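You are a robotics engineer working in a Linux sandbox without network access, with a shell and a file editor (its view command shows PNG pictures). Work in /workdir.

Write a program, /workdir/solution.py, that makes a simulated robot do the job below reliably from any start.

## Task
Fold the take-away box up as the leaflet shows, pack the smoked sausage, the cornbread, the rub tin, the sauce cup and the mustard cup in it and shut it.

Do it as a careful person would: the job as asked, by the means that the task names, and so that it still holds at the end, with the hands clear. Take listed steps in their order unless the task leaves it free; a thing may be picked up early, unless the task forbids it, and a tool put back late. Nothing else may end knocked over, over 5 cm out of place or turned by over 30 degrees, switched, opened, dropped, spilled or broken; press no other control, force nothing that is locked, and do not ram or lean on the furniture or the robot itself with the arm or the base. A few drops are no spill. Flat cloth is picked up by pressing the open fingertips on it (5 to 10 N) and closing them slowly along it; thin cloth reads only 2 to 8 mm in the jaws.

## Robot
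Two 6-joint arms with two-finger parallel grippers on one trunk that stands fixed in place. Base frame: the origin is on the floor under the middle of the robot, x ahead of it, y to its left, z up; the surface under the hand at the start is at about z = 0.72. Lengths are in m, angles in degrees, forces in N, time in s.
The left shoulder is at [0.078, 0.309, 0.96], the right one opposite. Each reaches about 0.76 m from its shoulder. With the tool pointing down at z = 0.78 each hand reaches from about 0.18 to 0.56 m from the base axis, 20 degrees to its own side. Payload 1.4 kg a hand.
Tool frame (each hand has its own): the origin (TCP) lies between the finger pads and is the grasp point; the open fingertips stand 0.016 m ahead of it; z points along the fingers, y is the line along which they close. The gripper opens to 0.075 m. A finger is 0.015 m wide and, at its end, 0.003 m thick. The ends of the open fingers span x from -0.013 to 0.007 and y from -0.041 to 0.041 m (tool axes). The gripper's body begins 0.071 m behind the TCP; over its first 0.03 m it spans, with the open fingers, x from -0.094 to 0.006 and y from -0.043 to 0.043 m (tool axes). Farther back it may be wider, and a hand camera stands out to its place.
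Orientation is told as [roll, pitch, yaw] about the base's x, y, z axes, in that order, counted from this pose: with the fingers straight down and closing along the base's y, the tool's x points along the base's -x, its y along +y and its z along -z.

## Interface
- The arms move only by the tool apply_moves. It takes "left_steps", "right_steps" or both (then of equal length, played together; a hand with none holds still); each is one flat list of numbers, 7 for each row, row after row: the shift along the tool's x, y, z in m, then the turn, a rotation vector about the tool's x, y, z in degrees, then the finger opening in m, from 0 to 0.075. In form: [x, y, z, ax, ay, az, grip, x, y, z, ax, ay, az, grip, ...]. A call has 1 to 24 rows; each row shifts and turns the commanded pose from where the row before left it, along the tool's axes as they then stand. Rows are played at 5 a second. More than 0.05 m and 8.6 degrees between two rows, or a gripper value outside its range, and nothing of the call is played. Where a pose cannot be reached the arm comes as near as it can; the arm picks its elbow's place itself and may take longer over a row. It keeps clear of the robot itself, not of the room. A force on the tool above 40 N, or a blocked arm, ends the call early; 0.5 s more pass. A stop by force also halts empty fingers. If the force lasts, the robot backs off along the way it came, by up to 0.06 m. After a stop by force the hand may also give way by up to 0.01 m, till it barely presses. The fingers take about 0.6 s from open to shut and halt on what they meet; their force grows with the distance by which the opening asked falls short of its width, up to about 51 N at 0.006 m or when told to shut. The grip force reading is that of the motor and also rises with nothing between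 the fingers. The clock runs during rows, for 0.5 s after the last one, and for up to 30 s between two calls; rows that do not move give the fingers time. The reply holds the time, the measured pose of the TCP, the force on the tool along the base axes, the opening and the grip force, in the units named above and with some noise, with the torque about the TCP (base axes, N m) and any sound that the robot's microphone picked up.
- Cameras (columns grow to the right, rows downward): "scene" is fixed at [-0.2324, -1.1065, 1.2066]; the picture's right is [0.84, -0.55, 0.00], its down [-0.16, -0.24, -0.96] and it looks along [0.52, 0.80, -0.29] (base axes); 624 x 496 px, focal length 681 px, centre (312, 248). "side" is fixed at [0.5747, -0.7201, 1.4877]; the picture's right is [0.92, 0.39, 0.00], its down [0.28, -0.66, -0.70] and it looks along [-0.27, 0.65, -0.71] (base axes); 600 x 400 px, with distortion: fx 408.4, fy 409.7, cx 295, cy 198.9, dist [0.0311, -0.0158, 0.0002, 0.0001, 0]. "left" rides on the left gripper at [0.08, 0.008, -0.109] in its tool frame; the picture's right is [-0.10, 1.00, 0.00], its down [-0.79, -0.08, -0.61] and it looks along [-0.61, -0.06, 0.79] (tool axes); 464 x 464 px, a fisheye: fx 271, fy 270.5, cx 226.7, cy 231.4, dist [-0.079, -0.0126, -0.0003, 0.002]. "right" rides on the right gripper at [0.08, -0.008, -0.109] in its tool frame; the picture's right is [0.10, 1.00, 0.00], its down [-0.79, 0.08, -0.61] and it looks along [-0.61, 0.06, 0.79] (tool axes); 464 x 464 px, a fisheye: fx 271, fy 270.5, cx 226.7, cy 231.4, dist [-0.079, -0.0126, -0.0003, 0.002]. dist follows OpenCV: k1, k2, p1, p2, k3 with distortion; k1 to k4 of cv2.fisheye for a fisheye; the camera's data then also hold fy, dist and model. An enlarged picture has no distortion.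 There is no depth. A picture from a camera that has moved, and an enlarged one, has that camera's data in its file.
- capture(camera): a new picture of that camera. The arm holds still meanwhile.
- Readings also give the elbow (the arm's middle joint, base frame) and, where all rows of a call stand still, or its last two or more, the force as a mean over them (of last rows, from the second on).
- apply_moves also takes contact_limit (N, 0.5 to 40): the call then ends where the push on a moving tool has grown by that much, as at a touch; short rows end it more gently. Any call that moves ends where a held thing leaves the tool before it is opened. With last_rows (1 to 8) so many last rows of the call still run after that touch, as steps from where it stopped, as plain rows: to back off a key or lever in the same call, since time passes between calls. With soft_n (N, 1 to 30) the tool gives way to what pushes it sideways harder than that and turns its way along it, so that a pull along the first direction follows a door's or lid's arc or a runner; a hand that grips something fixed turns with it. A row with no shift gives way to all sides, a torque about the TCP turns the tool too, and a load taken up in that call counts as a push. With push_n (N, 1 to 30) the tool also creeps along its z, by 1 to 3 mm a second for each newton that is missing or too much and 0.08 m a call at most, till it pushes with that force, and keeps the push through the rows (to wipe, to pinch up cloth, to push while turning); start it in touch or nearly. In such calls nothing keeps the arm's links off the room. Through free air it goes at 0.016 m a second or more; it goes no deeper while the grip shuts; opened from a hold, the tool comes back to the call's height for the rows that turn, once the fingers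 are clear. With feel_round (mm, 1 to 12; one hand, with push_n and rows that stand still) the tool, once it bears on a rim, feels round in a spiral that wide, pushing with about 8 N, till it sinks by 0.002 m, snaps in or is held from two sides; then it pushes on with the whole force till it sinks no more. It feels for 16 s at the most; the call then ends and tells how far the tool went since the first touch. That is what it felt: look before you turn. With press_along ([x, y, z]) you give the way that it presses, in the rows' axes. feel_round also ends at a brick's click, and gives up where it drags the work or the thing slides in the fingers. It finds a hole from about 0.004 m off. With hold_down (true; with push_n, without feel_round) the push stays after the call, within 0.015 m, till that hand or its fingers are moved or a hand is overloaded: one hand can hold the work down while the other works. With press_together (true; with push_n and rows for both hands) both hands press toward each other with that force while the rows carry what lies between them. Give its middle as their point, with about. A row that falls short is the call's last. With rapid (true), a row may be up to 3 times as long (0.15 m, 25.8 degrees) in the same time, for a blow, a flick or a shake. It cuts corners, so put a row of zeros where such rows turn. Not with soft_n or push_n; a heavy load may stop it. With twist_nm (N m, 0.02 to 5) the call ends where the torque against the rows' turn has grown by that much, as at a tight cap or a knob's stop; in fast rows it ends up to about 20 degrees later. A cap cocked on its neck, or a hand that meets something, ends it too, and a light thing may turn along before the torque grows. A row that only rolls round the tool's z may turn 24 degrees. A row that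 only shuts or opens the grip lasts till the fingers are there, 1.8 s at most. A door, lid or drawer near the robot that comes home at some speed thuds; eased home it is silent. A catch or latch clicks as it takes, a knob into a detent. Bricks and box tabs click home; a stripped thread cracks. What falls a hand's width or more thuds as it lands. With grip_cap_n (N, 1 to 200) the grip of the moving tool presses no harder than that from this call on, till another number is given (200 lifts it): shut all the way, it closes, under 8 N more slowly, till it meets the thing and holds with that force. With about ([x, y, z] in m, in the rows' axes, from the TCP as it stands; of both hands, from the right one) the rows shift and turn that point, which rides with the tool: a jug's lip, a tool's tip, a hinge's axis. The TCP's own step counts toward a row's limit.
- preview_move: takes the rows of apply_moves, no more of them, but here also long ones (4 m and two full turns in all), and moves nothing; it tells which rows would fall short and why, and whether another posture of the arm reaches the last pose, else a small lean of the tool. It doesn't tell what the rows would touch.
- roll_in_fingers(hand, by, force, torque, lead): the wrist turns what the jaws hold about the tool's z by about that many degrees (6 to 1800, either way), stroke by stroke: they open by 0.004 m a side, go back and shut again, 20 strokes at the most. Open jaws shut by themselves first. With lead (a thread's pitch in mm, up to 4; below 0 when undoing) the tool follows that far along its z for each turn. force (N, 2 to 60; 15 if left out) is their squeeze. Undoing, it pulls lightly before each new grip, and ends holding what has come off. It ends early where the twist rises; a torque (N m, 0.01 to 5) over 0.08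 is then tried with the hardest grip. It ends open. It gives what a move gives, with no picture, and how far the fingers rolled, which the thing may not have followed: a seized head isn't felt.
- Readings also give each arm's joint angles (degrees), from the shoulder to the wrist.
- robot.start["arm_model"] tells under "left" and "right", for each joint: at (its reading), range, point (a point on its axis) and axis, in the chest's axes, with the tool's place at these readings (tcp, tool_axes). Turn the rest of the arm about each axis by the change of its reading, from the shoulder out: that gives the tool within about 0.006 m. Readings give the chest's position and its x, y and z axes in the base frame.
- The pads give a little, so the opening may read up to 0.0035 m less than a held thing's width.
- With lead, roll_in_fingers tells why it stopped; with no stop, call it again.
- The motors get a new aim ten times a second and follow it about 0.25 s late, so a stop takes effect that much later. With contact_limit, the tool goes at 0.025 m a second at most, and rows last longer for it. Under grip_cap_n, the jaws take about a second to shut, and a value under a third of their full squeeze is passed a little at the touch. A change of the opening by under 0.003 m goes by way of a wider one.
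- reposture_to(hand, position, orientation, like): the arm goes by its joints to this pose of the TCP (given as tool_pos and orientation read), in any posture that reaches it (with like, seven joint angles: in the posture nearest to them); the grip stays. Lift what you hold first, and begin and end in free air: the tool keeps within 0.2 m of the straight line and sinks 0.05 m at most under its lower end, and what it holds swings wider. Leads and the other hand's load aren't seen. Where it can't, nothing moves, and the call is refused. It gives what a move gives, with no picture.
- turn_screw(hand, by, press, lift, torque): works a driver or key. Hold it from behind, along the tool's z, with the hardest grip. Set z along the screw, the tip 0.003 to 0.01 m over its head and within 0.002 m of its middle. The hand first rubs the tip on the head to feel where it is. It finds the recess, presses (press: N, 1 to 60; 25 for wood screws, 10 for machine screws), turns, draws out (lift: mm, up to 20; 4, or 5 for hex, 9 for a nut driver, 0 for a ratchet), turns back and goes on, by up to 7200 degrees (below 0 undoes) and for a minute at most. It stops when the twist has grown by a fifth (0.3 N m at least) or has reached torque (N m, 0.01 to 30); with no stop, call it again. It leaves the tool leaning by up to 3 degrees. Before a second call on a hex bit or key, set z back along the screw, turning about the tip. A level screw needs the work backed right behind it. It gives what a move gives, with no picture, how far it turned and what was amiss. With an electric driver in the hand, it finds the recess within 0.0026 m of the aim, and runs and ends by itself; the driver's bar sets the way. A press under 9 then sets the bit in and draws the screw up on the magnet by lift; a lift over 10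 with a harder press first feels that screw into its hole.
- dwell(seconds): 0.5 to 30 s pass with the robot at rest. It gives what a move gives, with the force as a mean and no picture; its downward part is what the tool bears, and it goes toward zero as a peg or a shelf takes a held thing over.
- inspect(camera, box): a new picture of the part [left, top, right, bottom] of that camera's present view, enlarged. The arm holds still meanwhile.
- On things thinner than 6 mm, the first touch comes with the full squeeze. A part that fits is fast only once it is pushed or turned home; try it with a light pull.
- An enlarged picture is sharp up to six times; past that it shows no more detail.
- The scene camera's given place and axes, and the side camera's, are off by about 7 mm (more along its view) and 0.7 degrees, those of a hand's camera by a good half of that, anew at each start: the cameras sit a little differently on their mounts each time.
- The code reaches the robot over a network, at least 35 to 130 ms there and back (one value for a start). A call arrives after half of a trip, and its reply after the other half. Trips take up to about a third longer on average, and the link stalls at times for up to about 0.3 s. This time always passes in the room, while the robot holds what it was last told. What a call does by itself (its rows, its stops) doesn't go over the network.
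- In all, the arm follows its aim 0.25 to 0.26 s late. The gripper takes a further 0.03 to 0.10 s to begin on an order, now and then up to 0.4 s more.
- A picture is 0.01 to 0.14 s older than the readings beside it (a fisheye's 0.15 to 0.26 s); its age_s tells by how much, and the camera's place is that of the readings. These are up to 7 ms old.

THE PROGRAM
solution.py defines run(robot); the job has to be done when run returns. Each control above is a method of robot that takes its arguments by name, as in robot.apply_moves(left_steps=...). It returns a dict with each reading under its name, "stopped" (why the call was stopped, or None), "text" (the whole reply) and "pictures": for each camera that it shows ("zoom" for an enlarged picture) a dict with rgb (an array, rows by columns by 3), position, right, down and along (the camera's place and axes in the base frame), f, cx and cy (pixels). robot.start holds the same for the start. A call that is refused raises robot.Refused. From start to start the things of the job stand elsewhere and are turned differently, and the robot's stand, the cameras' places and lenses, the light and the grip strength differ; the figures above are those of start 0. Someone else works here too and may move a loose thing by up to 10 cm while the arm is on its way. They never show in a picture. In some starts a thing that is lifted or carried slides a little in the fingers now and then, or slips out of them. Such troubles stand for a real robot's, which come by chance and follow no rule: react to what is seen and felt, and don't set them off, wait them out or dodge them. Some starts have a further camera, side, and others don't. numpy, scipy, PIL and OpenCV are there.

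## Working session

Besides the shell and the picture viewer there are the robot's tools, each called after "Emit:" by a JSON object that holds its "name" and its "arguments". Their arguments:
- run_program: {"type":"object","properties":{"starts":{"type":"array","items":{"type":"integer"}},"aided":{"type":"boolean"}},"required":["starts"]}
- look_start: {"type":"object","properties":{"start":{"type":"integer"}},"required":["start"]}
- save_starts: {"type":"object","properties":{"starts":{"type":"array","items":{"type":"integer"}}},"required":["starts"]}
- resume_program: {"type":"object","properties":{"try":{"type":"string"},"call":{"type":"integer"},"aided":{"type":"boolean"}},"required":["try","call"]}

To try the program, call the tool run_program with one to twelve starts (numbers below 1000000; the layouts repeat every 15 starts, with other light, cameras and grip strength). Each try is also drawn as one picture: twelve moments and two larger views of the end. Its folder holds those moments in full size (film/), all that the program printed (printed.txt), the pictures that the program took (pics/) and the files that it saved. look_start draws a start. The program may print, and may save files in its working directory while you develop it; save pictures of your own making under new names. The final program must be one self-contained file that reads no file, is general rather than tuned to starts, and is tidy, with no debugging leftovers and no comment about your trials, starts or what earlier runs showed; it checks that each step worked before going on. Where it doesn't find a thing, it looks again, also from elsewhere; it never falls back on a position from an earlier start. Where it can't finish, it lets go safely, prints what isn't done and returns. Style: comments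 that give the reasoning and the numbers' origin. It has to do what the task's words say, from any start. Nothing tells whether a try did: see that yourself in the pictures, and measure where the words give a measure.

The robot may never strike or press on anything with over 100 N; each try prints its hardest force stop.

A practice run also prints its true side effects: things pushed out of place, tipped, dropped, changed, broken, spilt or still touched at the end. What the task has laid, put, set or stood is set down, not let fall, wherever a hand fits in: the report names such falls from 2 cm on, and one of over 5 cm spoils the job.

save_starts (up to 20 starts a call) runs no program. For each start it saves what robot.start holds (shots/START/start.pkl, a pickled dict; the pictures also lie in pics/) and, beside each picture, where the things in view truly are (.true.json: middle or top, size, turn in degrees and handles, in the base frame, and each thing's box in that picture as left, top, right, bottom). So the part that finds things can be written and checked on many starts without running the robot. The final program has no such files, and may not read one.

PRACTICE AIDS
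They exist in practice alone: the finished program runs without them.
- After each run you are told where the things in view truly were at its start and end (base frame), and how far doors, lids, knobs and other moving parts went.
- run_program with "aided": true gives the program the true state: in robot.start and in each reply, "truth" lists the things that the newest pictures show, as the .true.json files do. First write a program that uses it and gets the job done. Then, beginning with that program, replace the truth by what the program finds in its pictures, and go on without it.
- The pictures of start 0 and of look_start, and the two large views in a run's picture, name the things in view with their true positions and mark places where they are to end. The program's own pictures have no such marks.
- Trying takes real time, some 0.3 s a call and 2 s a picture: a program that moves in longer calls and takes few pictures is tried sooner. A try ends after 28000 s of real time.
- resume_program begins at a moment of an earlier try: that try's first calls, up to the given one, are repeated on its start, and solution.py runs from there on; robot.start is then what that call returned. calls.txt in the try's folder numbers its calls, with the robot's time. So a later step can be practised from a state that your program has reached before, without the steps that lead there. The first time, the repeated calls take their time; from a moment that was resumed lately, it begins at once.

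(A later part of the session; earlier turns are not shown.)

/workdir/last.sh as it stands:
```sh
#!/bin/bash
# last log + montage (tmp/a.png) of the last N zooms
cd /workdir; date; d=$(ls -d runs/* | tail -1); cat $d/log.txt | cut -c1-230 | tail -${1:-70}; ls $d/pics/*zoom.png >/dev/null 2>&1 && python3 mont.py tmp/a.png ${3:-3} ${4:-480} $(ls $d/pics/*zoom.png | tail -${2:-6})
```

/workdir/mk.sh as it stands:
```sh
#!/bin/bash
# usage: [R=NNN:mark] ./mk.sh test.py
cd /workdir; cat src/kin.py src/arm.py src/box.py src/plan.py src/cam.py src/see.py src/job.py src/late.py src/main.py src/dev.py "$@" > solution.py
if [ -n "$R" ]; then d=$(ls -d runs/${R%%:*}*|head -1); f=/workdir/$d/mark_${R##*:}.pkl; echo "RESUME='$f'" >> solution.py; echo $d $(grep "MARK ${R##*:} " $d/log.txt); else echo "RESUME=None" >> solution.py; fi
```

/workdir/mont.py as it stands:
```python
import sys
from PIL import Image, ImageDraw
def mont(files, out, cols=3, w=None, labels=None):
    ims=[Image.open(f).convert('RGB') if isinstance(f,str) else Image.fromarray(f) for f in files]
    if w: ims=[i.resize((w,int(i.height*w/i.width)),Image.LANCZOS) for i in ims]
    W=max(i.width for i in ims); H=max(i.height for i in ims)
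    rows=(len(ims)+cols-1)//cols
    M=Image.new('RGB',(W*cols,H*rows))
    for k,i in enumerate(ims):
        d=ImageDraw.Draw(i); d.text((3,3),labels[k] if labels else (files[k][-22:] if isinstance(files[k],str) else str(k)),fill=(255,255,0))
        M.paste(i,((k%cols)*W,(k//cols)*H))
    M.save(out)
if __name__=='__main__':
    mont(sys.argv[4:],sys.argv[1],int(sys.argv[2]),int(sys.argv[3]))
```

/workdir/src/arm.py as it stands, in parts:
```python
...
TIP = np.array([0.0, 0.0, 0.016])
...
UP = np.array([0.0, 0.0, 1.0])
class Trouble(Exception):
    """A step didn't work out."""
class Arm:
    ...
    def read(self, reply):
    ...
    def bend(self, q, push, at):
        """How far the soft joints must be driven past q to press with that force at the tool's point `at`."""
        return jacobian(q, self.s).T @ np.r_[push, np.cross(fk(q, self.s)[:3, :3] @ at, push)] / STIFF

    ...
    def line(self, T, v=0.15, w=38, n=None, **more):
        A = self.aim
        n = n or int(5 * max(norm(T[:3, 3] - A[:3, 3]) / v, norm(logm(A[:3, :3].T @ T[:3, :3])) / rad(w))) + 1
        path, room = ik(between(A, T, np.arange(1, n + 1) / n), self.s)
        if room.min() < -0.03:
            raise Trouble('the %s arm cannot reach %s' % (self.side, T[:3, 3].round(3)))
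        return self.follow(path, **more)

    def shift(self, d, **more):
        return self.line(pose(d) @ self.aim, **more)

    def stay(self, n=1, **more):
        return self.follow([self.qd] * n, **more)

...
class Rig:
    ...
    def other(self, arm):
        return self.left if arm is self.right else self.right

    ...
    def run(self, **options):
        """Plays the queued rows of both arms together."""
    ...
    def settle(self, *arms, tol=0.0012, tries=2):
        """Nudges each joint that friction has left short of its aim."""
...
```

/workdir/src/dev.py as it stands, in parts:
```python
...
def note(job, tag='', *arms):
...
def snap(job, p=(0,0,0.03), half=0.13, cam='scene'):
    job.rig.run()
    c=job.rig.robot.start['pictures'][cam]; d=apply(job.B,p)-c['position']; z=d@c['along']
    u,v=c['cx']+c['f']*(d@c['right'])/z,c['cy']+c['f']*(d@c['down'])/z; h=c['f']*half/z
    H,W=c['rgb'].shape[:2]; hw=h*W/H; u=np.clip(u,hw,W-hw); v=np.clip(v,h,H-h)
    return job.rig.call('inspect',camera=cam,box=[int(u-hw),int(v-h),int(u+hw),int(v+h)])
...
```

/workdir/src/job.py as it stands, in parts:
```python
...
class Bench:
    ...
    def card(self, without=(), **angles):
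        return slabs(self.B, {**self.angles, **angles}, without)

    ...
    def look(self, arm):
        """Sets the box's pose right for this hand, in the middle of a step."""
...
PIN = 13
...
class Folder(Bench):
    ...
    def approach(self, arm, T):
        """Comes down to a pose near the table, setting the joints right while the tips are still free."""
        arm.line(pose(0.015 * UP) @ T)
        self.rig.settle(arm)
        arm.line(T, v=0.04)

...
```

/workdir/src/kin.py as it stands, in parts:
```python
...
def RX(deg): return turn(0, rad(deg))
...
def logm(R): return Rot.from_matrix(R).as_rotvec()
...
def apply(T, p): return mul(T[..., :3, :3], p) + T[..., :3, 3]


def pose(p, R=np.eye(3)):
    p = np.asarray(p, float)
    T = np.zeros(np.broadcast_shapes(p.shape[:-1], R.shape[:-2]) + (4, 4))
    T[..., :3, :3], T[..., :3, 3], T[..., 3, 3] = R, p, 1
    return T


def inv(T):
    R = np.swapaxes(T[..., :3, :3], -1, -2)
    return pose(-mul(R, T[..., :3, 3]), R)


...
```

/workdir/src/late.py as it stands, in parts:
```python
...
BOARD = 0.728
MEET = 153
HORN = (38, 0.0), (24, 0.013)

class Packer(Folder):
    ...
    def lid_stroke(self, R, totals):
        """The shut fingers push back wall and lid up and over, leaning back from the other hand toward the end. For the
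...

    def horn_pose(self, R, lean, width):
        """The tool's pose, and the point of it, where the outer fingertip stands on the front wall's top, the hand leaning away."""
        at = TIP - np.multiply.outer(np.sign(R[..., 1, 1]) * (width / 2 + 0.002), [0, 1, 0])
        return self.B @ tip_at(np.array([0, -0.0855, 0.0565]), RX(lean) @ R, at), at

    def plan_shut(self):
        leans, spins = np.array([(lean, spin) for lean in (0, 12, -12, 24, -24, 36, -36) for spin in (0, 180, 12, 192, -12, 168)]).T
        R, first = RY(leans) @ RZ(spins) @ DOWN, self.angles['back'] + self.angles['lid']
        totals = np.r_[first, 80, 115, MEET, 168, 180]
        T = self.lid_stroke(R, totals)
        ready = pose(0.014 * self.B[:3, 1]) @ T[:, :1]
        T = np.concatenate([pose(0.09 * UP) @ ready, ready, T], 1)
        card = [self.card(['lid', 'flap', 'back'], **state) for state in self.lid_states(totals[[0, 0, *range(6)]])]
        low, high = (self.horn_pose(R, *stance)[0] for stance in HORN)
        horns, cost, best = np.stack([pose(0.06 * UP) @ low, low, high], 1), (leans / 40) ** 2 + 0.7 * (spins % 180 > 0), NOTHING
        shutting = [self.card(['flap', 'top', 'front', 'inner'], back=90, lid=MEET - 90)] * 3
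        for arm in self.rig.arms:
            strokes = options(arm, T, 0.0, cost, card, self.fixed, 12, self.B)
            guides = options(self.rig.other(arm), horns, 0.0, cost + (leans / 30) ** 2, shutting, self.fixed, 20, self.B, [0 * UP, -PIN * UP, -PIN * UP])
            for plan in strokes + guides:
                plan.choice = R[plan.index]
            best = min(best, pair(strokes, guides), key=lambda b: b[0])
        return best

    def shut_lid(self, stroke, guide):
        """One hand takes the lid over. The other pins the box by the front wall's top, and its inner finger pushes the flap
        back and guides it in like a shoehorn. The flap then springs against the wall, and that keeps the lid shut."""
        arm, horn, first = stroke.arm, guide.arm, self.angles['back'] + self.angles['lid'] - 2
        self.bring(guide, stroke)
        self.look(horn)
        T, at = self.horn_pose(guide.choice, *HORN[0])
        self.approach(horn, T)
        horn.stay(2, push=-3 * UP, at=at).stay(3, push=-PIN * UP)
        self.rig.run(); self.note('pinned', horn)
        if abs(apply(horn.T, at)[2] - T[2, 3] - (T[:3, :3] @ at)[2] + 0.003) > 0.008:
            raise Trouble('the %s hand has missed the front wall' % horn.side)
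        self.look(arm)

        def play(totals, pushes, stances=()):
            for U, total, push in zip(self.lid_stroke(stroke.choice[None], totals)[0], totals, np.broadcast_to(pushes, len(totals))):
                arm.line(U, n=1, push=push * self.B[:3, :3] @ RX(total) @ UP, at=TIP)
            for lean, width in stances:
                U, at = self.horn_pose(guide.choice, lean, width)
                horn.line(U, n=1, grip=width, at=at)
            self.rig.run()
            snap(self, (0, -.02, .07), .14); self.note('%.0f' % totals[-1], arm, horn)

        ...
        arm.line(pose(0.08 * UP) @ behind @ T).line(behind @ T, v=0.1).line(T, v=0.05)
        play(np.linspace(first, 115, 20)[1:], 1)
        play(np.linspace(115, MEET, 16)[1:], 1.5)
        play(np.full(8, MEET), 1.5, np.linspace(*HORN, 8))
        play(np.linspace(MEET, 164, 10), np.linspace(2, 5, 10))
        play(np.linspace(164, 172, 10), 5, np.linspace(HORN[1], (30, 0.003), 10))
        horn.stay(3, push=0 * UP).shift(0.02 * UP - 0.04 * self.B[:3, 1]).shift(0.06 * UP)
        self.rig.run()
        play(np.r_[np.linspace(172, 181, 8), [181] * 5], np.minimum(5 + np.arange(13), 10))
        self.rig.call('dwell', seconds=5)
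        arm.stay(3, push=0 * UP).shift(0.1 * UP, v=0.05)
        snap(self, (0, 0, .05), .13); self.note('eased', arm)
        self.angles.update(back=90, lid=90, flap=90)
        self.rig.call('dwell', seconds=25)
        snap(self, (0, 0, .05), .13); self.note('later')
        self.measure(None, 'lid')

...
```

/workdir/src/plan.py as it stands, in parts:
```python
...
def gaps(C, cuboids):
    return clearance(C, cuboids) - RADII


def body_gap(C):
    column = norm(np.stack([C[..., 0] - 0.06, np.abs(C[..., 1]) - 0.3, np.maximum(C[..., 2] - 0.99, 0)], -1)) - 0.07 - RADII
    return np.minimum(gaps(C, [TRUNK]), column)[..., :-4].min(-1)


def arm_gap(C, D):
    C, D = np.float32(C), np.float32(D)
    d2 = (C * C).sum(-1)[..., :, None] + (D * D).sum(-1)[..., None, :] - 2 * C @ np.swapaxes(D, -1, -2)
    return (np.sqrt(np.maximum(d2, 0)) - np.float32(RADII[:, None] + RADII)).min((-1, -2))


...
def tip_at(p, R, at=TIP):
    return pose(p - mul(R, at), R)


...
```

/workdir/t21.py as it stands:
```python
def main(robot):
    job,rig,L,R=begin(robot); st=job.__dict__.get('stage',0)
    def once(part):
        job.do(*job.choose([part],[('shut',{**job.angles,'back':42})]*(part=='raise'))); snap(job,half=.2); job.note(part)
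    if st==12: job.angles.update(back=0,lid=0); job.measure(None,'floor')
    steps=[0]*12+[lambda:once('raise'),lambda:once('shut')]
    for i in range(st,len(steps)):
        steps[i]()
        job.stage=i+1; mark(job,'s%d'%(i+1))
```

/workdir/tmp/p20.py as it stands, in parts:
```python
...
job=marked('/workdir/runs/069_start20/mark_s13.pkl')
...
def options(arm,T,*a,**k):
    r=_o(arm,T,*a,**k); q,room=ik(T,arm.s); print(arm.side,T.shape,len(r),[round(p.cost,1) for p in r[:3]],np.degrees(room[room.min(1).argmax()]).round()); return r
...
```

```bash
cd /workdir; cat src/plan.py
```

```text
# ---------------------------------------------------------------- choosing postures

# The arm as balls: link (see frames), centre, radius, and which finger the ball rides on.
BALLS = np.array(
    [[4, x, f * y, z, r, f] for x, y, z, r in ((0, .002, .011, .005), (-.002, .003, .001, .007), (0, .005, -.01, .007), (-.014, .005, -.011, .007),
                                              (0, .006, -.023, .008), (-.025, .006, -.023, .008),
                                              (-.003, .01, -.04, .011), (-.045, .01, -.04, .011), (-.007, .013, -.055, .014),
                                              (-.045, .013, -.057, .014), (-.082, .013, -.056, .014)) for f in (1, -1)]
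    + [[4, x, y, -.081, .018, 0] for x in (-.08, -.044, -.008) for y in (-.043, 0, .043)]
    + [[4, .088, 0, -.115, .018, 0], [4, .055, 0, -.11, .009, 0], [4, .025, 0, -.11, .01, 0],
       [3, 0, 0, .045, .032, 0], [3, 0, 0, 0, .03, 0], [2, -.035, 0, .068, .03, 0], [2, -.068, 0, .068, .034, 0], [2, 0, 0, 0, .046, 0],
       [1, 0, 0, .19, .031, 0], [1, 0, 0, .13, .034, 0], [1, -.012, 0, .07, .042, 0], [1, 0, 0, 0, .052, 0]])
RADII = BALLS[:, 4]
FINGERTIPS = 4
TABLE = 0.72
TRUNK = (pose([0, 0, 0.835]), np.array([0.162, 0.45, 0.035]))


def balls(q, s, width):
    F = np.stack(frames(q, s), -3)[..., BALLS[:, 0].astype(int), :, :]
    return apply(F, BALLS[:, 1:4] + np.multiply.outer(np.multiply.outer(width, BALLS[:, 5]), [0, 0.5, 0]))


def clearance(X, cuboids):
    """Each point's distance from the nearest of the cuboids."""
    best = np.full(X.shape[:-1], 1.0)
    for T, half in cuboids:
        d = np.abs((X - T[:3, 3]) @ T[:3, :3]) - half
        best = np.minimum(best, norm(np.maximum(d, 0)) + np.minimum(d.max(-1), 0))
    return best


def gaps(C, cuboids):
    return clearance(C, cuboids) - RADII


def body_gap(C):
    column = norm(np.stack([C[..., 0] - 0.06, np.abs(C[..., 1]) - 0.3, np.maximum(C[..., 2] - 0.99, 0)], -1)) - 0.07 - RADII
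    return np.minimum(gaps(C, [TRUNK]), column)[..., :-4].min(-1)


def arm_gap(C, D):
    C, D = np.float32(C), np.float32(D)
    d2 = (C * C).sum(-1)[..., :, None] + (D * D).sum(-1)[..., None, :] - 2 * C @ np.swapaxes(D, -1, -2)
    return (np.sqrt(np.maximum(d2, 0)) - np.float32(RADII[:, None] + RADII)).min((-1, -2))


def short(gap, least, ample):
    """Cost of a clearance: nothing when ample, 1 at the least that will do, steeply more below."""
    u = np.maximum((ample - gap) / (ample - least), 0)
    return u * u + 20 * np.maximum(u - 1, 0)


def attitudes(leans=(0, 12, 24, 36, 48), step=15):
    """Tool orientations: every spin about the fingers, leaning by these angles from straight down toward every side."""
    tilts = [rv(rad(lean) * np.array([np.cos(a), np.sin(a), 0])) for lean in leans
             for a in np.linspace(0, 2 * np.pi, min(16, 1 + int(lean * 0.6)), endpoint=False)]
    return (np.array(tilts)[:, None] @ RZ(np.arange(0, 360, step)) @ DOWN).reshape(-1, 3, 3)


def tip_at(p, R, at=TIP):
    return pose(p - mul(R, at), R)


class Plan:
    """One arm's way through some poses T (box frame), with the arm's balls C at each, and its cost."""

    def __init__(self, arm, T, q, C, cost, index, grip):
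        self.arm, self.T, self.q, self.C, self.cost, self.index, self.grip = arm, T, q, C, cost, index, grip


def options(arm, T, width, cost=0.0, card=(), fixed=(), keep=40, frame=np.eye(4), pushes=None):
    """The best of the candidate ways T (way, step, 4, 4) for this arm. card holds the box's slabs at each step; the
    fingertips may touch those, and the table. fixed are things to keep well clear of."""
    q, room = ik(T, arm.s)
    room = room.min(1)
    index = np.flatnonzero((room > rad(2.5)) & (np.abs(np.diff(q, axis=1)).max((1, 2), initial=0) < 1.2))
    q = q[index]
    C = balls(q, arm.s, width)
    cost = np.broadcast_to(cost, len(T))[index] + short(room[index], rad(3), rad(14)) + short(body_gap(C).min(1), 0.018, 0.04)
    cost += short((C[..., 2] - RADII - TABLE)[..., FINGERTIPS:].min((1, 2)), 0.003, 0.01)
    cost += short(gaps(C, fixed).min((1, 2)), 0.008, 0.03)
    if len(card):
        near = np.min([gaps(C[:, i], cuboids) for i, cuboids in enumerate(card)], 0)
        cost += short(near[:, FINGERTIPS:FINGERTIPS + 4].min(1), -0.003, 0.004) + short(near[:, FINGERTIPS + 4:FINGERTIPS + 12].min(1), 0.002, 0.012)
        cost += short(near[:, FINGERTIPS + 12:].min(1), 0.008, 0.025)
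    plans = [Plan(arm, inv(frame) @ T[index[i]], q[i], C[i], cost[i], index[i], np.ravel(width)[0]) for i in np.argsort(cost)[:keep]]
    for plan in plans if pushes is not None else ():
        # Under a push the commanded arm lies beyond the real one. The robot keeps that one clear of itself too, and
        # calls the arm blocked when a joint is 10 degrees short of its command, or the tool 0.11 m.
        forces = np.broadcast_to(pushes, T.shape[:2] + (3,))[plan.index]
        bends = np.array([arm.bend(q, force, TIP) for q, force in zip(plan.q, forces)])
        driven = balls(plan.q + bends, arm.s, width)
        plan.C = np.r_[plan.C, driven]
        plan.cost += short(body_gap(driven).min(), 0.012, 0.03) + short(10 - np.degrees(np.abs(bends).max()), 0.7, 2.5)
        plan.cost += short(0.11 - norm(driven[:, 0] - plan.C[:len(driven), 0]).max(), 0.005, 0.025)
    return plans


def effort(plan):
    """A slight cost for getting there, so that an arm doesn't swing round for nothing."""
    return 0.12 * np.abs(plan.q[0] - plan.arm.qd).max()


def alone(plans):
    return min(((plan.cost + effort(plan), plan) for plan in plans), key=lambda best: best[0], default=(np.inf,))


def pair(first, second):
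    """The cost, and the plan of the first list and the one of the second, whose arm stands still, that go best together."""
    best = (np.inf,)
    if first and second:
        D = np.array([b.C[-3::2] for b in second])
        costs = np.array([b.cost + effort(b) for b in second])
        for a in sorted(first, key=lambda plan: plan.cost):
            hope = np.flatnonzero(a.cost + effort(a) + costs < best[0])
            # The last pose is mostly the nearest, so it sorts out most pairs at little cost.
            for C, keep in ((a.C[-1:], 10), (a.C, 1)):
                total = a.cost + effort(a) + costs[hope] + short(arm_gap(C[:, None, None], D[hope]).min((0, 2)), 0.02, 0.05)
                hope = hope[np.argsort(total)[:keep]]
            if len(hope) and total.min() < best[0]:
                best = (total.min(), a, second[hope[0]])
    return best


def route(arm, goal, cuboids, others, margin=0.015):
    """Joint angles to swing through to the goal, clear of the cuboids, the table and the other arm's balls; else None."""
    start = arm.qd

    def slack(q):
        C = balls(q, arm.s, arm.grip)
        return np.minimum.reduce([gaps(C, cuboids).min(-1) - margin, (C[..., 2] - RADII).min(-1) - TABLE - 0.02,
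                                  body_gap(C) - 0.025, arm_gap(C, others) - 0.025])

    need = min(0, slack(np.array([start, goal])).min() - 0.002)
    t = np.linspace(0, 1, 22)[:, None]
    if slack(start + t * (goal - start)).min() >= need:
        return [goal]
    rng = np.random.default_rng(0)
    for spread in (0.15, 0.3, 0.55):
        via = start + rng.uniform(0.1, 0.9, (150, 1)) * (goal - start) + rng.normal(size=(150, 6)) * spread * [1, 0.7, 0.7, 1, 1, 1.5]
        via = np.clip(via, LIMITS[0] + 0.1, LIMITS[1] - 0.1)
        via = via[(slack(via) > 0) & (ik(fk(via, arm.s), arm.s)[1] > 0.05) & (np.abs(via[:, 4] - np.pi / 2) < 1.2)]
        for v in sorted(via, key=lambda v: norm(v - start) + norm(v - goal))[:50]:
            if slack(np.r_[start + t * (v - start), v + t * (goal - v)]).min() >= need:
                return [v, goal]
```

```bash
cd /workdir; python - <<'E'
s=open('src/late.py').read()
s=s.replace("MEET = 153\nHORN = (38, 0.0), (24, 0.013)","MEET = 155\nHORN, GAPE = (38, 14), 0.009")
a=s.index("    def horn_pose"); b=s.index("    def plan_shut")
s=s[:a]+'''    def horn_pose(self, R, lean, y=-0.084):
        """The tool's pose, and the point of it, where the outer fingertip stands on the front wall's top, the hand leaning away."""
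        at = TIP - np.multiply.outer(np.sign(R[..., 1, 1]) * (GAPE / 2 + 0.002), [0, 1, 0])
        return self.B @ tip_at(np.array([0, y, 0.0565]), RX(lean) @ R, at), at

'''+s[b:]
s=s.replace("low, high = (self.horn_pose(R, *stance)[0] for stance in HORN)","low, high = (self.horn_pose(R, lean)[0] for lean in HORN)")
s=s.replace("guides = options(self.rig.other(arm), horns, 0.0,","guides = options(self.rig.other(arm), horns, GAPE,")
s=s.replace("T, at = self.horn_pose(guide.choice, *HORN[0])","T, at = self.horn_pose(guide.choice, HORN[0])")
a=s.index("        def play(totals"); b=s.index("        play(np.r_[np.linspace(172")
s=s[:a]+'''        def play(totals, pushes, leans=(), inward=0):
            for U, total, push in zip(self.lid_stroke(stroke.choice[None], totals)[0], totals, np.broadcast_to(pushes, len(totals))):
                arm.line(U, n=1, push=push * self.B[:3, :3] @ RX(total) @ UP, at=TIP)
            for lean, push in zip(leans, np.broadcast_to(inward, len(leans))):
                horn.line(self.horn_pose(guide.choice, lean)[0], n=1, push=push * self.B[:3, 1] - PIN * UP)
            self.rig.run()
            tip = apply(inv(self.B) @ arm.T, TIP)
            reached = 180 - np.degrees(np.arctan2(tip[2] - 0.057, 0.089 - tip[1]))
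            snap(self, (0, -.04, .08), .1); self.note('%.0f>%.0f' % (totals[-1], reached), arm, horn)
            return reached

        T, behind = self.lid_stroke(stroke.choice[None], np.array([first]))[0, 0], pose(0.014 * self.B[:3, 1])
        arm.line(pose(0.08 * UP) @ behind @ T).line(behind @ T, v=0.1).line(T, v=0.05)
        play(np.linspace(first, 115, 20)[1:], 1)
        play(np.linspace(115, MEET, 16)[1:], 1.5)
        play(np.linspace(MEET, MEET - 3, 14), 1.5, np.linspace(*HORN, 14), np.linspace(0, 3, 14))
        play(np.linspace(MEET - 3, 165, 12), np.linspace(1.5, 5, 12))
        play(np.linspace(165, 169, 10), np.linspace(5, 10, 10))
        horn.stay(3, push=0 * UP).shift(0.012 * UP - 0.01 * self.B[:3, 1], v=0.03).shift(0.02 * UP - 0.04 * self.B[:3, 1]).shift(0.06 * UP)
        self.rig.run()
'''+s[b:]
s=s.replace("play(np.r_[np.linspace(172, 181, 8), [181] * 5], np.minimum(5 + np.arange(13), 10))","play(np.r_[np.linspace(169, 181, 8), [181] * 5], 10)")
open('src/late.py','w').write(s)
E
R=069_start20:s13 ./mk.sh t21.py
```

```text
runs/069_start20 MARK s13 756
```

Emit:
{"name": "resume_program", "arguments": {"try": "runs/069_start20", "call": 756, "aided": true}}

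```text
start 20: the program ran to its end; ended at 1514 s after 45 calls; force stops 0; side effects: none; picture: runs/074_start20/film.png
truly, at the start (base frame, m): take-away box middle [0.45, -0.016, 0.721], turned -175.0 degrees; smoked sausage middle [0.361, 0.318, 0.739], turned 168.0 degrees; take-away box inside top [0.45, -0.018, 0.723], turned -175.0 degrees; cornbread middle [0.479, 0.293, 0.741], turned 78.0 degrees; rub tin middle [0.501, -0.447, 0.739], turned -97.0 degrees; sauce cup middle [0.332, -0.426, 0.742], turned -97.0 degrees; mustard cup middle [0.416, -0.437, 0.742], turned -97.0 degrees; take-away box right lid wing middle [0.352, -0.255, 0.721], turned to 0.0 degrees (shut 90.0, open 0.0); take-away box right back ear middle [0.332, -0.142, 0.721], turned to 0.0 degrees (shut 90.0, open 0.0); take-away box right front ear middle [0.313, 0.087, 0.721], turned to -0.0 degrees (shut 90.0, open 0.0); take-away box lid middle [0.469, -0.242, 0.721], turned to 0.0 degrees (shut 90.0, open 0.0); take-away box back wall middle [0.46, -0.132, 0.721], turned to -0.0 degrees (shut 90.0, open 0.0); take-away box right side middle [0.322, -0.027, 0.721], turned to 0.0 degrees (shut 90.0, open 0.0); take-away box lid flap middle [0.478, -0.347, 0.721], turned to 0.0 degrees (shut 90.0, open 0.0); take-away box front wall middle [0.44, 0.099, 0.721], turned to -0.0 degrees (shut 90.0, open 0.0); take-away box wall top middle [0.438, 0.129, 0.721], turned to -0.0 degrees (shut 90.0, open 0.0)
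truly, at the end (base frame, m): take-away box middle [0.394, 0.004, 0.721], turned -171.0 degrees; smoked sausage middle [0.416, 0.047, 0.734], turned -173.0 degrees; take-away box inside top [0.394, 0.003, 0.723], turned -171.0 degrees; cornbread middle [0.337, 0.036, 0.736], turned 6.0 degrees; rub tin middle [0.406, -0.029, 0.734], turned -115.0 degrees; sauce cup middle [0.356, -0.04, 0.737], turned -114.0 degrees; mustard cup middle [0.469, -0.021, 0.737], turned -113.0 degrees; take-away box wall top middle [0.381, 0.089, 0.775], turned to 84.2 degrees (shut 90.0, open 0.0); take-away box front wall middle [0.38, 0.093, 0.748], turned to 89.5 degrees (shut 90.0, open 0.0); take-away box inner wall middle [0.381, 0.086, 0.749], turned to 95.0 degrees (shut 90.0, open 0.0); take-away box left front ear middle [0.452, 0.1, 0.748], turned to 89.6 degrees (shut 90.0, open 0.0); take-away box right front ear middle [0.309, 0.078, 0.748], turned to 89.6 degrees (shut 90.0, open 0.0); take-away box right back ear middle [0.335, -0.091, 0.748], turned to 90.9 degrees (shut 90.0, open 0.0); take-away box right side middle [0.293, -0.011, 0.748], turned to 89.5 degrees (shut 90.0, open 0.0); take-away box left back ear middle [0.478, -0.07, 0.748], turned to 89.0 degrees (shut 90.0, open 0.0); take-away box back wall middle [0.411, -0.108, 0.733], turned to 24.5 degrees (shut 90.0, open 0.0)
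truly, parts that move: take-away box right lid wing turns from 90 (shut) to 0 (open) degrees: 0 at the start, 0 to 96.5 on the way, 96.5 at the end; take-away box right back ear turns from 90 (shut) to 0 (open) degrees: 0 at the start, 0 to 90.9 on the way, 90.9 at the end; take-away box right front ear turns from 90 (shut) to 0 (open) degrees: -0 at the start, -0 to 90.1 on the way, 89.6 at the end; take-away box lid turns from 90 (shut) to 0 (open) degrees: 0 at the start, -0.6 to 0 on the way, -0.6 at the end; take-away box back wall turns from 90 (shut) to 0 (open) degrees: -0 at the start, -0 to 32.8 on the way, 24.5 at the end; take-away box right side turns from 90 (shut) to 0 (open) degrees: 0 at the start, 0 to 90.4 on the way, 89.5 at the end; take-away box lid flap turns from 90 (shut) to 0 (open) degrees: 0 at the start, 0 to 57.2 on the way, 57.2 at the end; take-away box front wall turns from 90 (shut) to 0 (open) degrees: -0 at the start, -0 to 90.5 on the way, 89.5 at the end
```

```bash
cd /workdir; ./last.sh 22 8 4 360
```

```text
PLAN shut 14.0 ['r', 'l']
PLACE 8.3 [0.387 0.003] -171.0
765 t1422 slid l 93,1,36 e 1,-1,-1 F -1,-2,-2 w2 g50 | side+=90 back=32 | dB 3,43 -25
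768 t1425 measure floor 0 (1 views) |  
PLAN shut 8.3 ['r', 'l']
PLACE 8.2 [ 0.412 -0.018] -176.0
776 t1447 pinned l 3,-78,59 e 4,1,-1 F -1,-2,17 w7 g0 | top=83 inner=96 front=90 
781 t1455 115>113 r -1,40,172 e -1,0,-0 F 2,0,-1 w0 g38 l 2,-77,59 e 4,2,-2 F -1,-3,16 w7 g0 |  
783 t1459 155>155 r 4,-15,106 e 4,2,-1 F -1,1,-0 w0 g38 l 2,-77,59 e 4,2,-1 F -2,-3,16 w7 g0 | inner=96 
785 t1462 152>154 r 2,-9,105 e 2,5,-8 F -1,-1,-1 w0 g38 l 9,-67,45 e 10,11,-13 F -0,1,5 w8 g0 | top=84 front=90 
787 t1465 165>172 r 13,-16,72 e 13,8,-16 F -1,1,1 w0 g38 l 9,-67,45 e 10,11,-13 F 1,1,6 w8 g0 |  
789 t1468 169>188 r 31,-8,43 e 31,18,-37 F 0,-1,1 w0 g38 l 8,-66,46 e 10,12,-13 F 0,0,5 w8 g0 | back=23 
792 t1474 181>203 r 36,-2,18 e 36,27,-38 F 0,-0,3 w0 g38 l -3,-131,152 e -1,-3,2 F 0,1,-1 w8 g0 | back=24 | dB 1,-5 1
795 t1482 eased r -6,-24,154 e -6,5,-2 F -0,-0,-1 w0 g38 |  
797 t1508 later |  
  look 800 r s12 n42 0.67 [ 6.  5. -0.] [ 0.1 -0.3 -0.2]
800 t1511 measure lid 85 (1 views) !back 92/24 |  
801 t1511 shut |  
MARK s14 801
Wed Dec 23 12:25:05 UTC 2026
```

View /workdir/tmp/a.png

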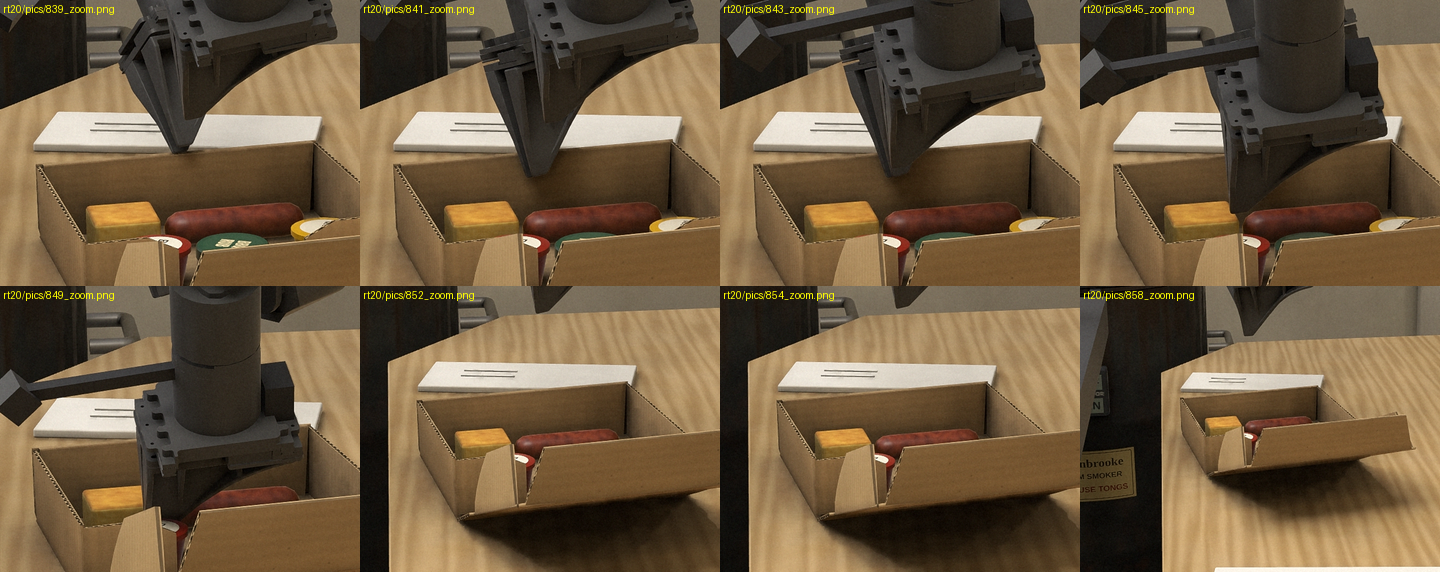

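```bash
cd /workdir; cat tmp/p20.py; cat place.py; grep -n "def sweep" -A22 src/job.py; grep -n "def hinge" -A8 src/job.py; grep -n "def approach" -A10 src/job.py; ls runs/074_start20/film runs/074_start20/pics | head -40
```

```text
import sys; sys.path.insert(0,'/workdir')
exec(open('/workdir/place.py').read().split("if __name__")[0])
job=marked('/workdir/runs/069_start20/mark_s13.pkl')
_o=options
def options(arm,T,*a,**k):
    r=_o(arm,T,*a,**k); q,room=ik(T,arm.s); print(arm.side,T.shape,len(r),[round(p.cost,1) for p in r[:3]],np.degrees(room[room.min(1).argmax()]).round()); return r
print(job.angles); print(job.plan_shut()[0])
# cost of plans vs. box placement (no obstacles). usage: from place import *
import os,pickle,time,sys,numpy as np
_st=pickle.load(open('/workdir/runs/037_start22/survey.pkl','rb'))[0]
os.chdir('/tmp'); _n=__name__; exec(open('/workdir/solution.py').read()); log=print
class _R: start=_st; Refused=KeyError
def make(x,y,yaw,**ang):
    j=Job(_R); j.B=pose([x,y,.72],RZ(yaw)); j.bare=np.ones(GRID.shape[:2]); j.angles.update(ang); j.goods={}
    for a in j.rig.arms: a.qd=j.home(a)
    return j
def why(j,p,card=None):
    a=p.arm; C=p.C[:len(p.q)]; T=fk(p.q,a.s)
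    return '%s c%.1f room%.0f body%.0f tab%.0f z%s x%s'%(a.side[0],p.cost,np.degrees(ik(T,a.s)[1].min()),body_gap(C).min()*1e3,(C[...,2]-RADII-TABLE)[:,4:].min()*1e3,T[-1,:3,2].round(1),T[-1,:3,0].round(1))
SIDES={'side+':90,'side-':90}
EARS_={**SIDES,**{e+s:82 for e in('front ear','back ear') for s in'+-'}}
FRONT={**EARS_,'front':90,'top':90,'inner':90,'front ear+':90,'front ear-':90}
ALL={**FRONT,'flap':95,'wing+':82,'wing-':82}
def marked(f,**ang):
    global RESUME; RESUME=f; j=restore(_R)[0]; j.angles.update(ang); return j
381:    def sweep(self, H, R, reach, angles, along=0.0, overlap=0.013, thick=0.004):
382-        """Tool poses (one row of them for each orientation R) at which the shut fingertips have pushed a panel of
383-        that reach round its crease H to these angles: the finger's flank leads the edge, later its tip the face."""
384-        local = H[:3, :3].T @ R
385-        upward = np.arctan2(-local[:, 2, 2], -local[:, 0, 2])[:, None]
386-        a = rad(angles)
387-        b = np.maximum(a, upward)
388-        ray = lambda a: np.stack([np.cos(a), 0 * a, np.sin(a)], -1)
389-        out = ray(b - np.pi / 2)
390-        stand_off = CARD / 2 + np.abs(out @ local[..., :2]) @ [0.0065, thick]
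391-        p = reach * ray(a) - overlap * ray(b) + stand_off[..., None] * out + [0, along, 0]
392-        T = tip_at(apply(H, p), R[:, None])
393-        T[..., 2, 3] += np.maximum(0, TABLE + 0.003 + np.abs(T[..., 2, :2]) @ [0.0065, 0.003] - apply(T, TIP)[..., 2])
394-        return T
395-
396-    def approach(self, arm, T):
397-        """Comes down to a pose near the table, setting the joints right while the tips are still free."""
398-        arm.line(pose(0.015 * UP) @ T)
399-        self.rig.settle(arm)
400-        arm.line(T, v=0.04)
401-
402-    def side_push(self, name, a, kept):
403-        """The push that bends a side wall to the angle a from the one it has kept. At first it points inward more than up,
25:    def hinge(self, name, **angles):
26-        """Frame of a crease: origin on it, x along the parent panel outward, z the parent's inner normal, y along it."""
27-        parent, point, out, _ = PANELS[name]
28-        return self.B @ unfold({**self.angles, **angles})[parent] @ pose([*point, CARD / 2], turn(2, np.arctan2(out[1], out[0])))
29-
30-    def inland(self, p):
31-        """How far inside the bare table these points lie."""
32-        cells = np.clip(np.rint((p[..., :2] - GRID[0, 0, :2]) / CELL).astype(int), 0, np.array(self.bare.shape) - 1)
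33-        return self.bare[cells[..., 0], cells[..., 1]]
396:    def approach(self, arm, T):
397-        """Comes down to a pose near the table, setting the joints right while the tips are still free."""
398-        arm.line(pose(0.015 * UP) @ T)
399-        self.rig.settle(arm)
400-        arm.line(T, v=0.04)
401-
402-    def side_push(self, name, a, kept):
403-        """The push that bends a side wall to the angle a from the one it has kept. At first it points inward more than up,
404-        so that the edge doesn't slide off the finger; from 90 degrees on it is square to the wall."""
405-        need = CREASE * (a - max(kept, 0.5 * (a - 12))) / (REACH['side'] - 0.013 * (a > 90))
406-        up = rad(min(90 - a, np.interp(a, [20, 60, 90], [35, 25, 0])))
runs/074_start20/film:
00_1395s.png
01_1395s.png
02_1395s.png
03_1471s.png
04_1471s.png
05_1471s.png
06_1471s.png
07_1471s.png
08_1471s.png
09_1514s.png
10_1514s.png
11_1514s.png

runs/074_start20/pics:
812_zoom.json
812_zoom.png
816_left.json
816_left.png
824_left.json
824_left.png
828_left.json
828_left.png
834_right.json
834_right.png
837_zoom.json
837_zoom.png
839_zoom.json
839_zoom.png
841_zoom.json
841_zoom.png
843_zoom.json
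843_zoom.png
845_zoom.json
845_zoom.png
849_zoom.json
849_zoom.png
852_zoom.json
852_zoom.png
854_zoom.json
```

View /workdir/runs/074_start20/film.png

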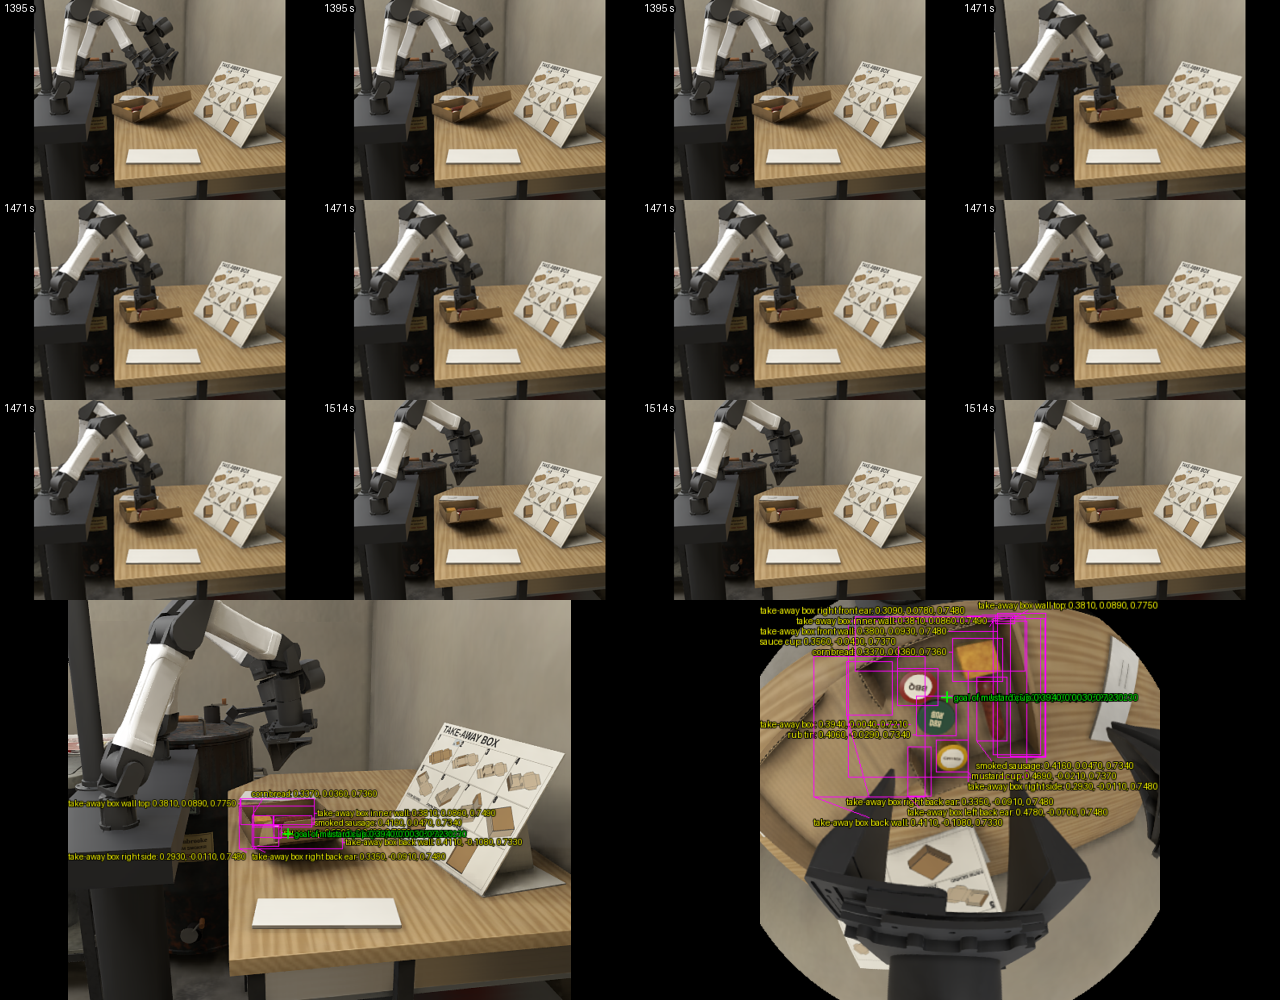

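```bash
cd /workdir; python - <<'E'
s=open('src/late.py').read()
s=s.replace('''        ready = pose(0.014 * self.B[:3, 1]) @ T[:, :1]
        T = np.concatenate([pose(0.09 * UP) @ ready, ready, T], 1)
''','''        ready = pose(0.02 * self.B[:3, 1]) @ T[:, :1]
        T = np.concatenate([ready @ pose([0, 0, -0.1]), ready, T], 1)
''')
s=s.replace('''        T, behind = self.lid_stroke(stroke.choice[None], np.array([first]))[0, 0], pose(0.014 * self.B[:3, 1])
        arm.line(pose(0.08 * UP) @ behind @ T).line(behind @ T, v=0.1).line(T, v=0.05)
''','''        T, behind = self.lid_stroke(stroke.choice[None], np.array([first]))[0, 0], pose(0.02 * self.B[:3, 1])
        arm.line(behind @ T @ pose([0, 0, -0.1])).stay(2).line(behind @ T, v=0.1).line(T, v=0.05)
''')
s=s.replace('''        shutting = [self.card(['flap', 'top', 'front', 'inner'], back=90, lid=MEET - 90)] * 3
''','''        shutting = [self.card(['flap', 'top', 'front', 'inner', 'lid'], back=90, lid=MEET - 90)] * 3
''')
s=s.replace('''        self.look(horn)
        T, at = self.horn_pose(guide.choice, HORN[0])
        self.approach(horn, T)
''','''        self.look(horn)
        y = self.feel_wall(horn, guide.choice) + 0.0005
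        T, at = self.horn_pose(guide.choice, HORN[0], y)
        horn.line(pose(0.015 * UP) @ T, grip=GAPE)
        self.approach(horn, T)
''')
s=s.replace("self.horn_pose(guide.choice, lean)[0], n=1","self.horn_pose(guide.choice, lean, y)[0], n=1")
s=s.replace("np.linspace(0, 3, 14))","np.linspace(0, 1.5, 14))")
s=s.replace('''    def plan_shut(self):''','''    def feel_wall(self, arm, R):
        """Where the front wall's middle is for this hand, found by shutting the jaws lightly on its top."""
        T = self.B @ tip_at(np.array([0, -0.084, 0.045]), RX(HORN[1]) @ R)
        arm.line(T @ pose([0, 0, -0.035]), grip=0.03)
        self.rig.settle(arm)
        arm.line(T, v=0.06)
        self.rig.run()
        arm.stay(1, grip=0.0).stay(1)
        self.rig.run(grip_cap_n=12)
        self.note('felt', arm)
        y, width = apply(inv(self.B) @ arm.T, TIP - 0.0055 * UP)[1], arm.width
        arm.stay(1, grip=0.024).line(T @ pose([0, 0, -0.03]), v=0.08)
        self.rig.run(grip_cap_n=200)
        if not 0.007 < width < 0.017:
            raise Trouble('the %s hand has missed the front wall' % arm.side)
        return y

    def plan_shut(self):''')
open('src/late.py','w').write(s)
E
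R=069_start20:s13 ./mk.sh t21.py; python tmp/p20.py
```

```text
runs/069_start20 MARK s13 756
{'front': np.float64(88.65631123702433), 'top': np.float64(81.13982950593673), 'inner': np.float64(98.46004783456983), 'back': np.float64(31.0), 'lid': np.float64(0.0), 'flap': np.float64(54.32136425063174), 'side+': np.float64(90.19644254792182), 'front ear+': np.float64(89.6), 'back ear+': np.float64(90.2161897513424), 'wing+': np.float64(96.83153312953462), 'side-': np.float64(90.65590542872674), 'front ear-': np.float64(88.1959821485552), 'back ear-': np.float64(89.3803650123384), 'wing-': np.float64(100.21208537081202)}
left (42, 8, 4, 4) 0 [] [-140. -115. -103.  -37.    1.    9.   14.   19.]
right (42, 3, 4, 4) 5 [np.float64(38.6), np.float64(52.6), np.float64(56.6)] [39. 39. 59.]
right (42, 8, 4, 4) 8 [np.float64(0.4), np.float64(0.8), np.float64(1.0)] [54. 57. 58. 67. 64. 56. 55. 55.]
left (42, 3, 4, 4) 20 [np.float64(6.5), np.float64(22.7), np.float64(20.6)] [45. 45. 48.]
7.26659401581927
```

```bash
cd /workdir; cat >> tmp/p20.py <<'E'
c,a,b=job.plan_shut(); print(b.cost,b.index,b.choice.round(2))
n=len(b.q); C=b.C[:n]; card=job.card(['flap','top','front','inner','lid'],back=90,lid=65)
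print('card',(gaps(C,card)*1e3).min(1).round(),'body',body_gap(b.C)*1e3,'fixed',gaps(C,job.fixed).min())
for q in b.q: print(np.degrees(q).round(),np.degrees(b.arm.bend(q,-PIN*UP,TIP)).round(1))
print(PIN,(arm_gap(a.C[:,None],b.C[None])*1e3).round(), job.B[:3,3], np.degrees(logm(job.B[:3,:3])))
E
python tmp/p20.py | tail -22
```

```text
right (42, 8, 4, 4) 8 [np.float64(0.4), np.float64(0.8), np.float64(1.0)] [54. 57. 58. 67. 64. 56. 55. 55.]
left (42, 3, 4, 4) 20 [np.float64(6.5), np.float64(22.7), np.float64(20.6)] [45. 45. 48.]
7.26659401581927
left (42, 8, 4, 4) 0 [] [-140. -115. -103.  -37.    1.    9.   14.   19.]
right (42, 3, 4, 4) 5 [np.float64(38.6), np.float64(52.6), np.float64(56.6)] [39. 39. 59.]
right (42, 8, 4, 4) 8 [np.float64(0.4), np.float64(0.8), np.float64(1.0)] [54. 57. 58. 67. 64. 56. 55. 55.]
left (42, 3, 4, 4) 20 [np.float64(6.5), np.float64(22.7), np.float64(20.6)] [45. 45. 48.]
6.626771169246911 15 [[ 0.96  0.2   0.21]
 [ 0.21 -0.98  0.  ]
 [ 0.2   0.04 -0.98]]
card [52. 26.  4.] body [102.937   63.497   99.6472 102.937   38.2867  77.3626] fixed 0.043748534335424916
[ 11.  12. 137.  11.  55.  58.] [ 0.   3.1  2.7  3.   6.8 -2.2]
[ 11.  25. 140.  -4.  55.  58.] [ 0.   3.1  2.   3.   6.8 -2.2]
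[ 19.  28. 122.  27.  72.  63.] [ 0.   3.3  2.1 -0.4  5.  -0.8]
13 [[389. 400. 362. 389. 425. 374.]
 [337. 350. 310. 337. 372. 327.]
 [317. 331. 291. 317. 352. 307.]
 [205. 216. 174. 205. 238. 197.]
 [117. 127.  87. 117. 150. 110.]
 [ 53.  65.  42.  53.  87.  49.]
 [ 51.  46.  34.  51.  83.  45.]
 [ 49.  38.  23.  49.  78.  45.]] [0.3648 0.0411 0.72  ] [  -0.       -0.     -147.4457]
```

```bash
cd /workdir; sed -i "s/shutting = \[self.card(\['flap', 'top', 'front', 'inner', 'lid'\], back=90, lid=MEET - 90)\] \* 3/shutting = [self.card(['top', 'front', 'inner'])] * 3/" src/late.py; R=069_start20:s13 ./mk.sh t21.py; python tmp/p20.py | sed -n 2,6p
```

```text
runs/069_start20 MARK s13 756
left (42, 8, 4, 4) 0 [] [-140. -115. -103.  -37.    1.    9.   14.   19.]
right (42, 3, 4, 4) 5 [np.float64(38.6), np.float64(52.6), np.float64(56.6)] [39. 39. 59.]
right (42, 8, 4, 4) 8 [np.float64(0.4), np.float64(0.8), np.float64(1.0)] [54. 57. 58. 67. 64. 56. 55. 55.]
left (42, 3, 4, 4) 20 [np.float64(0.3), np.float64(22.1), np.float64(76.0)] [45. 45. 48.]
1.0235239305952017
```

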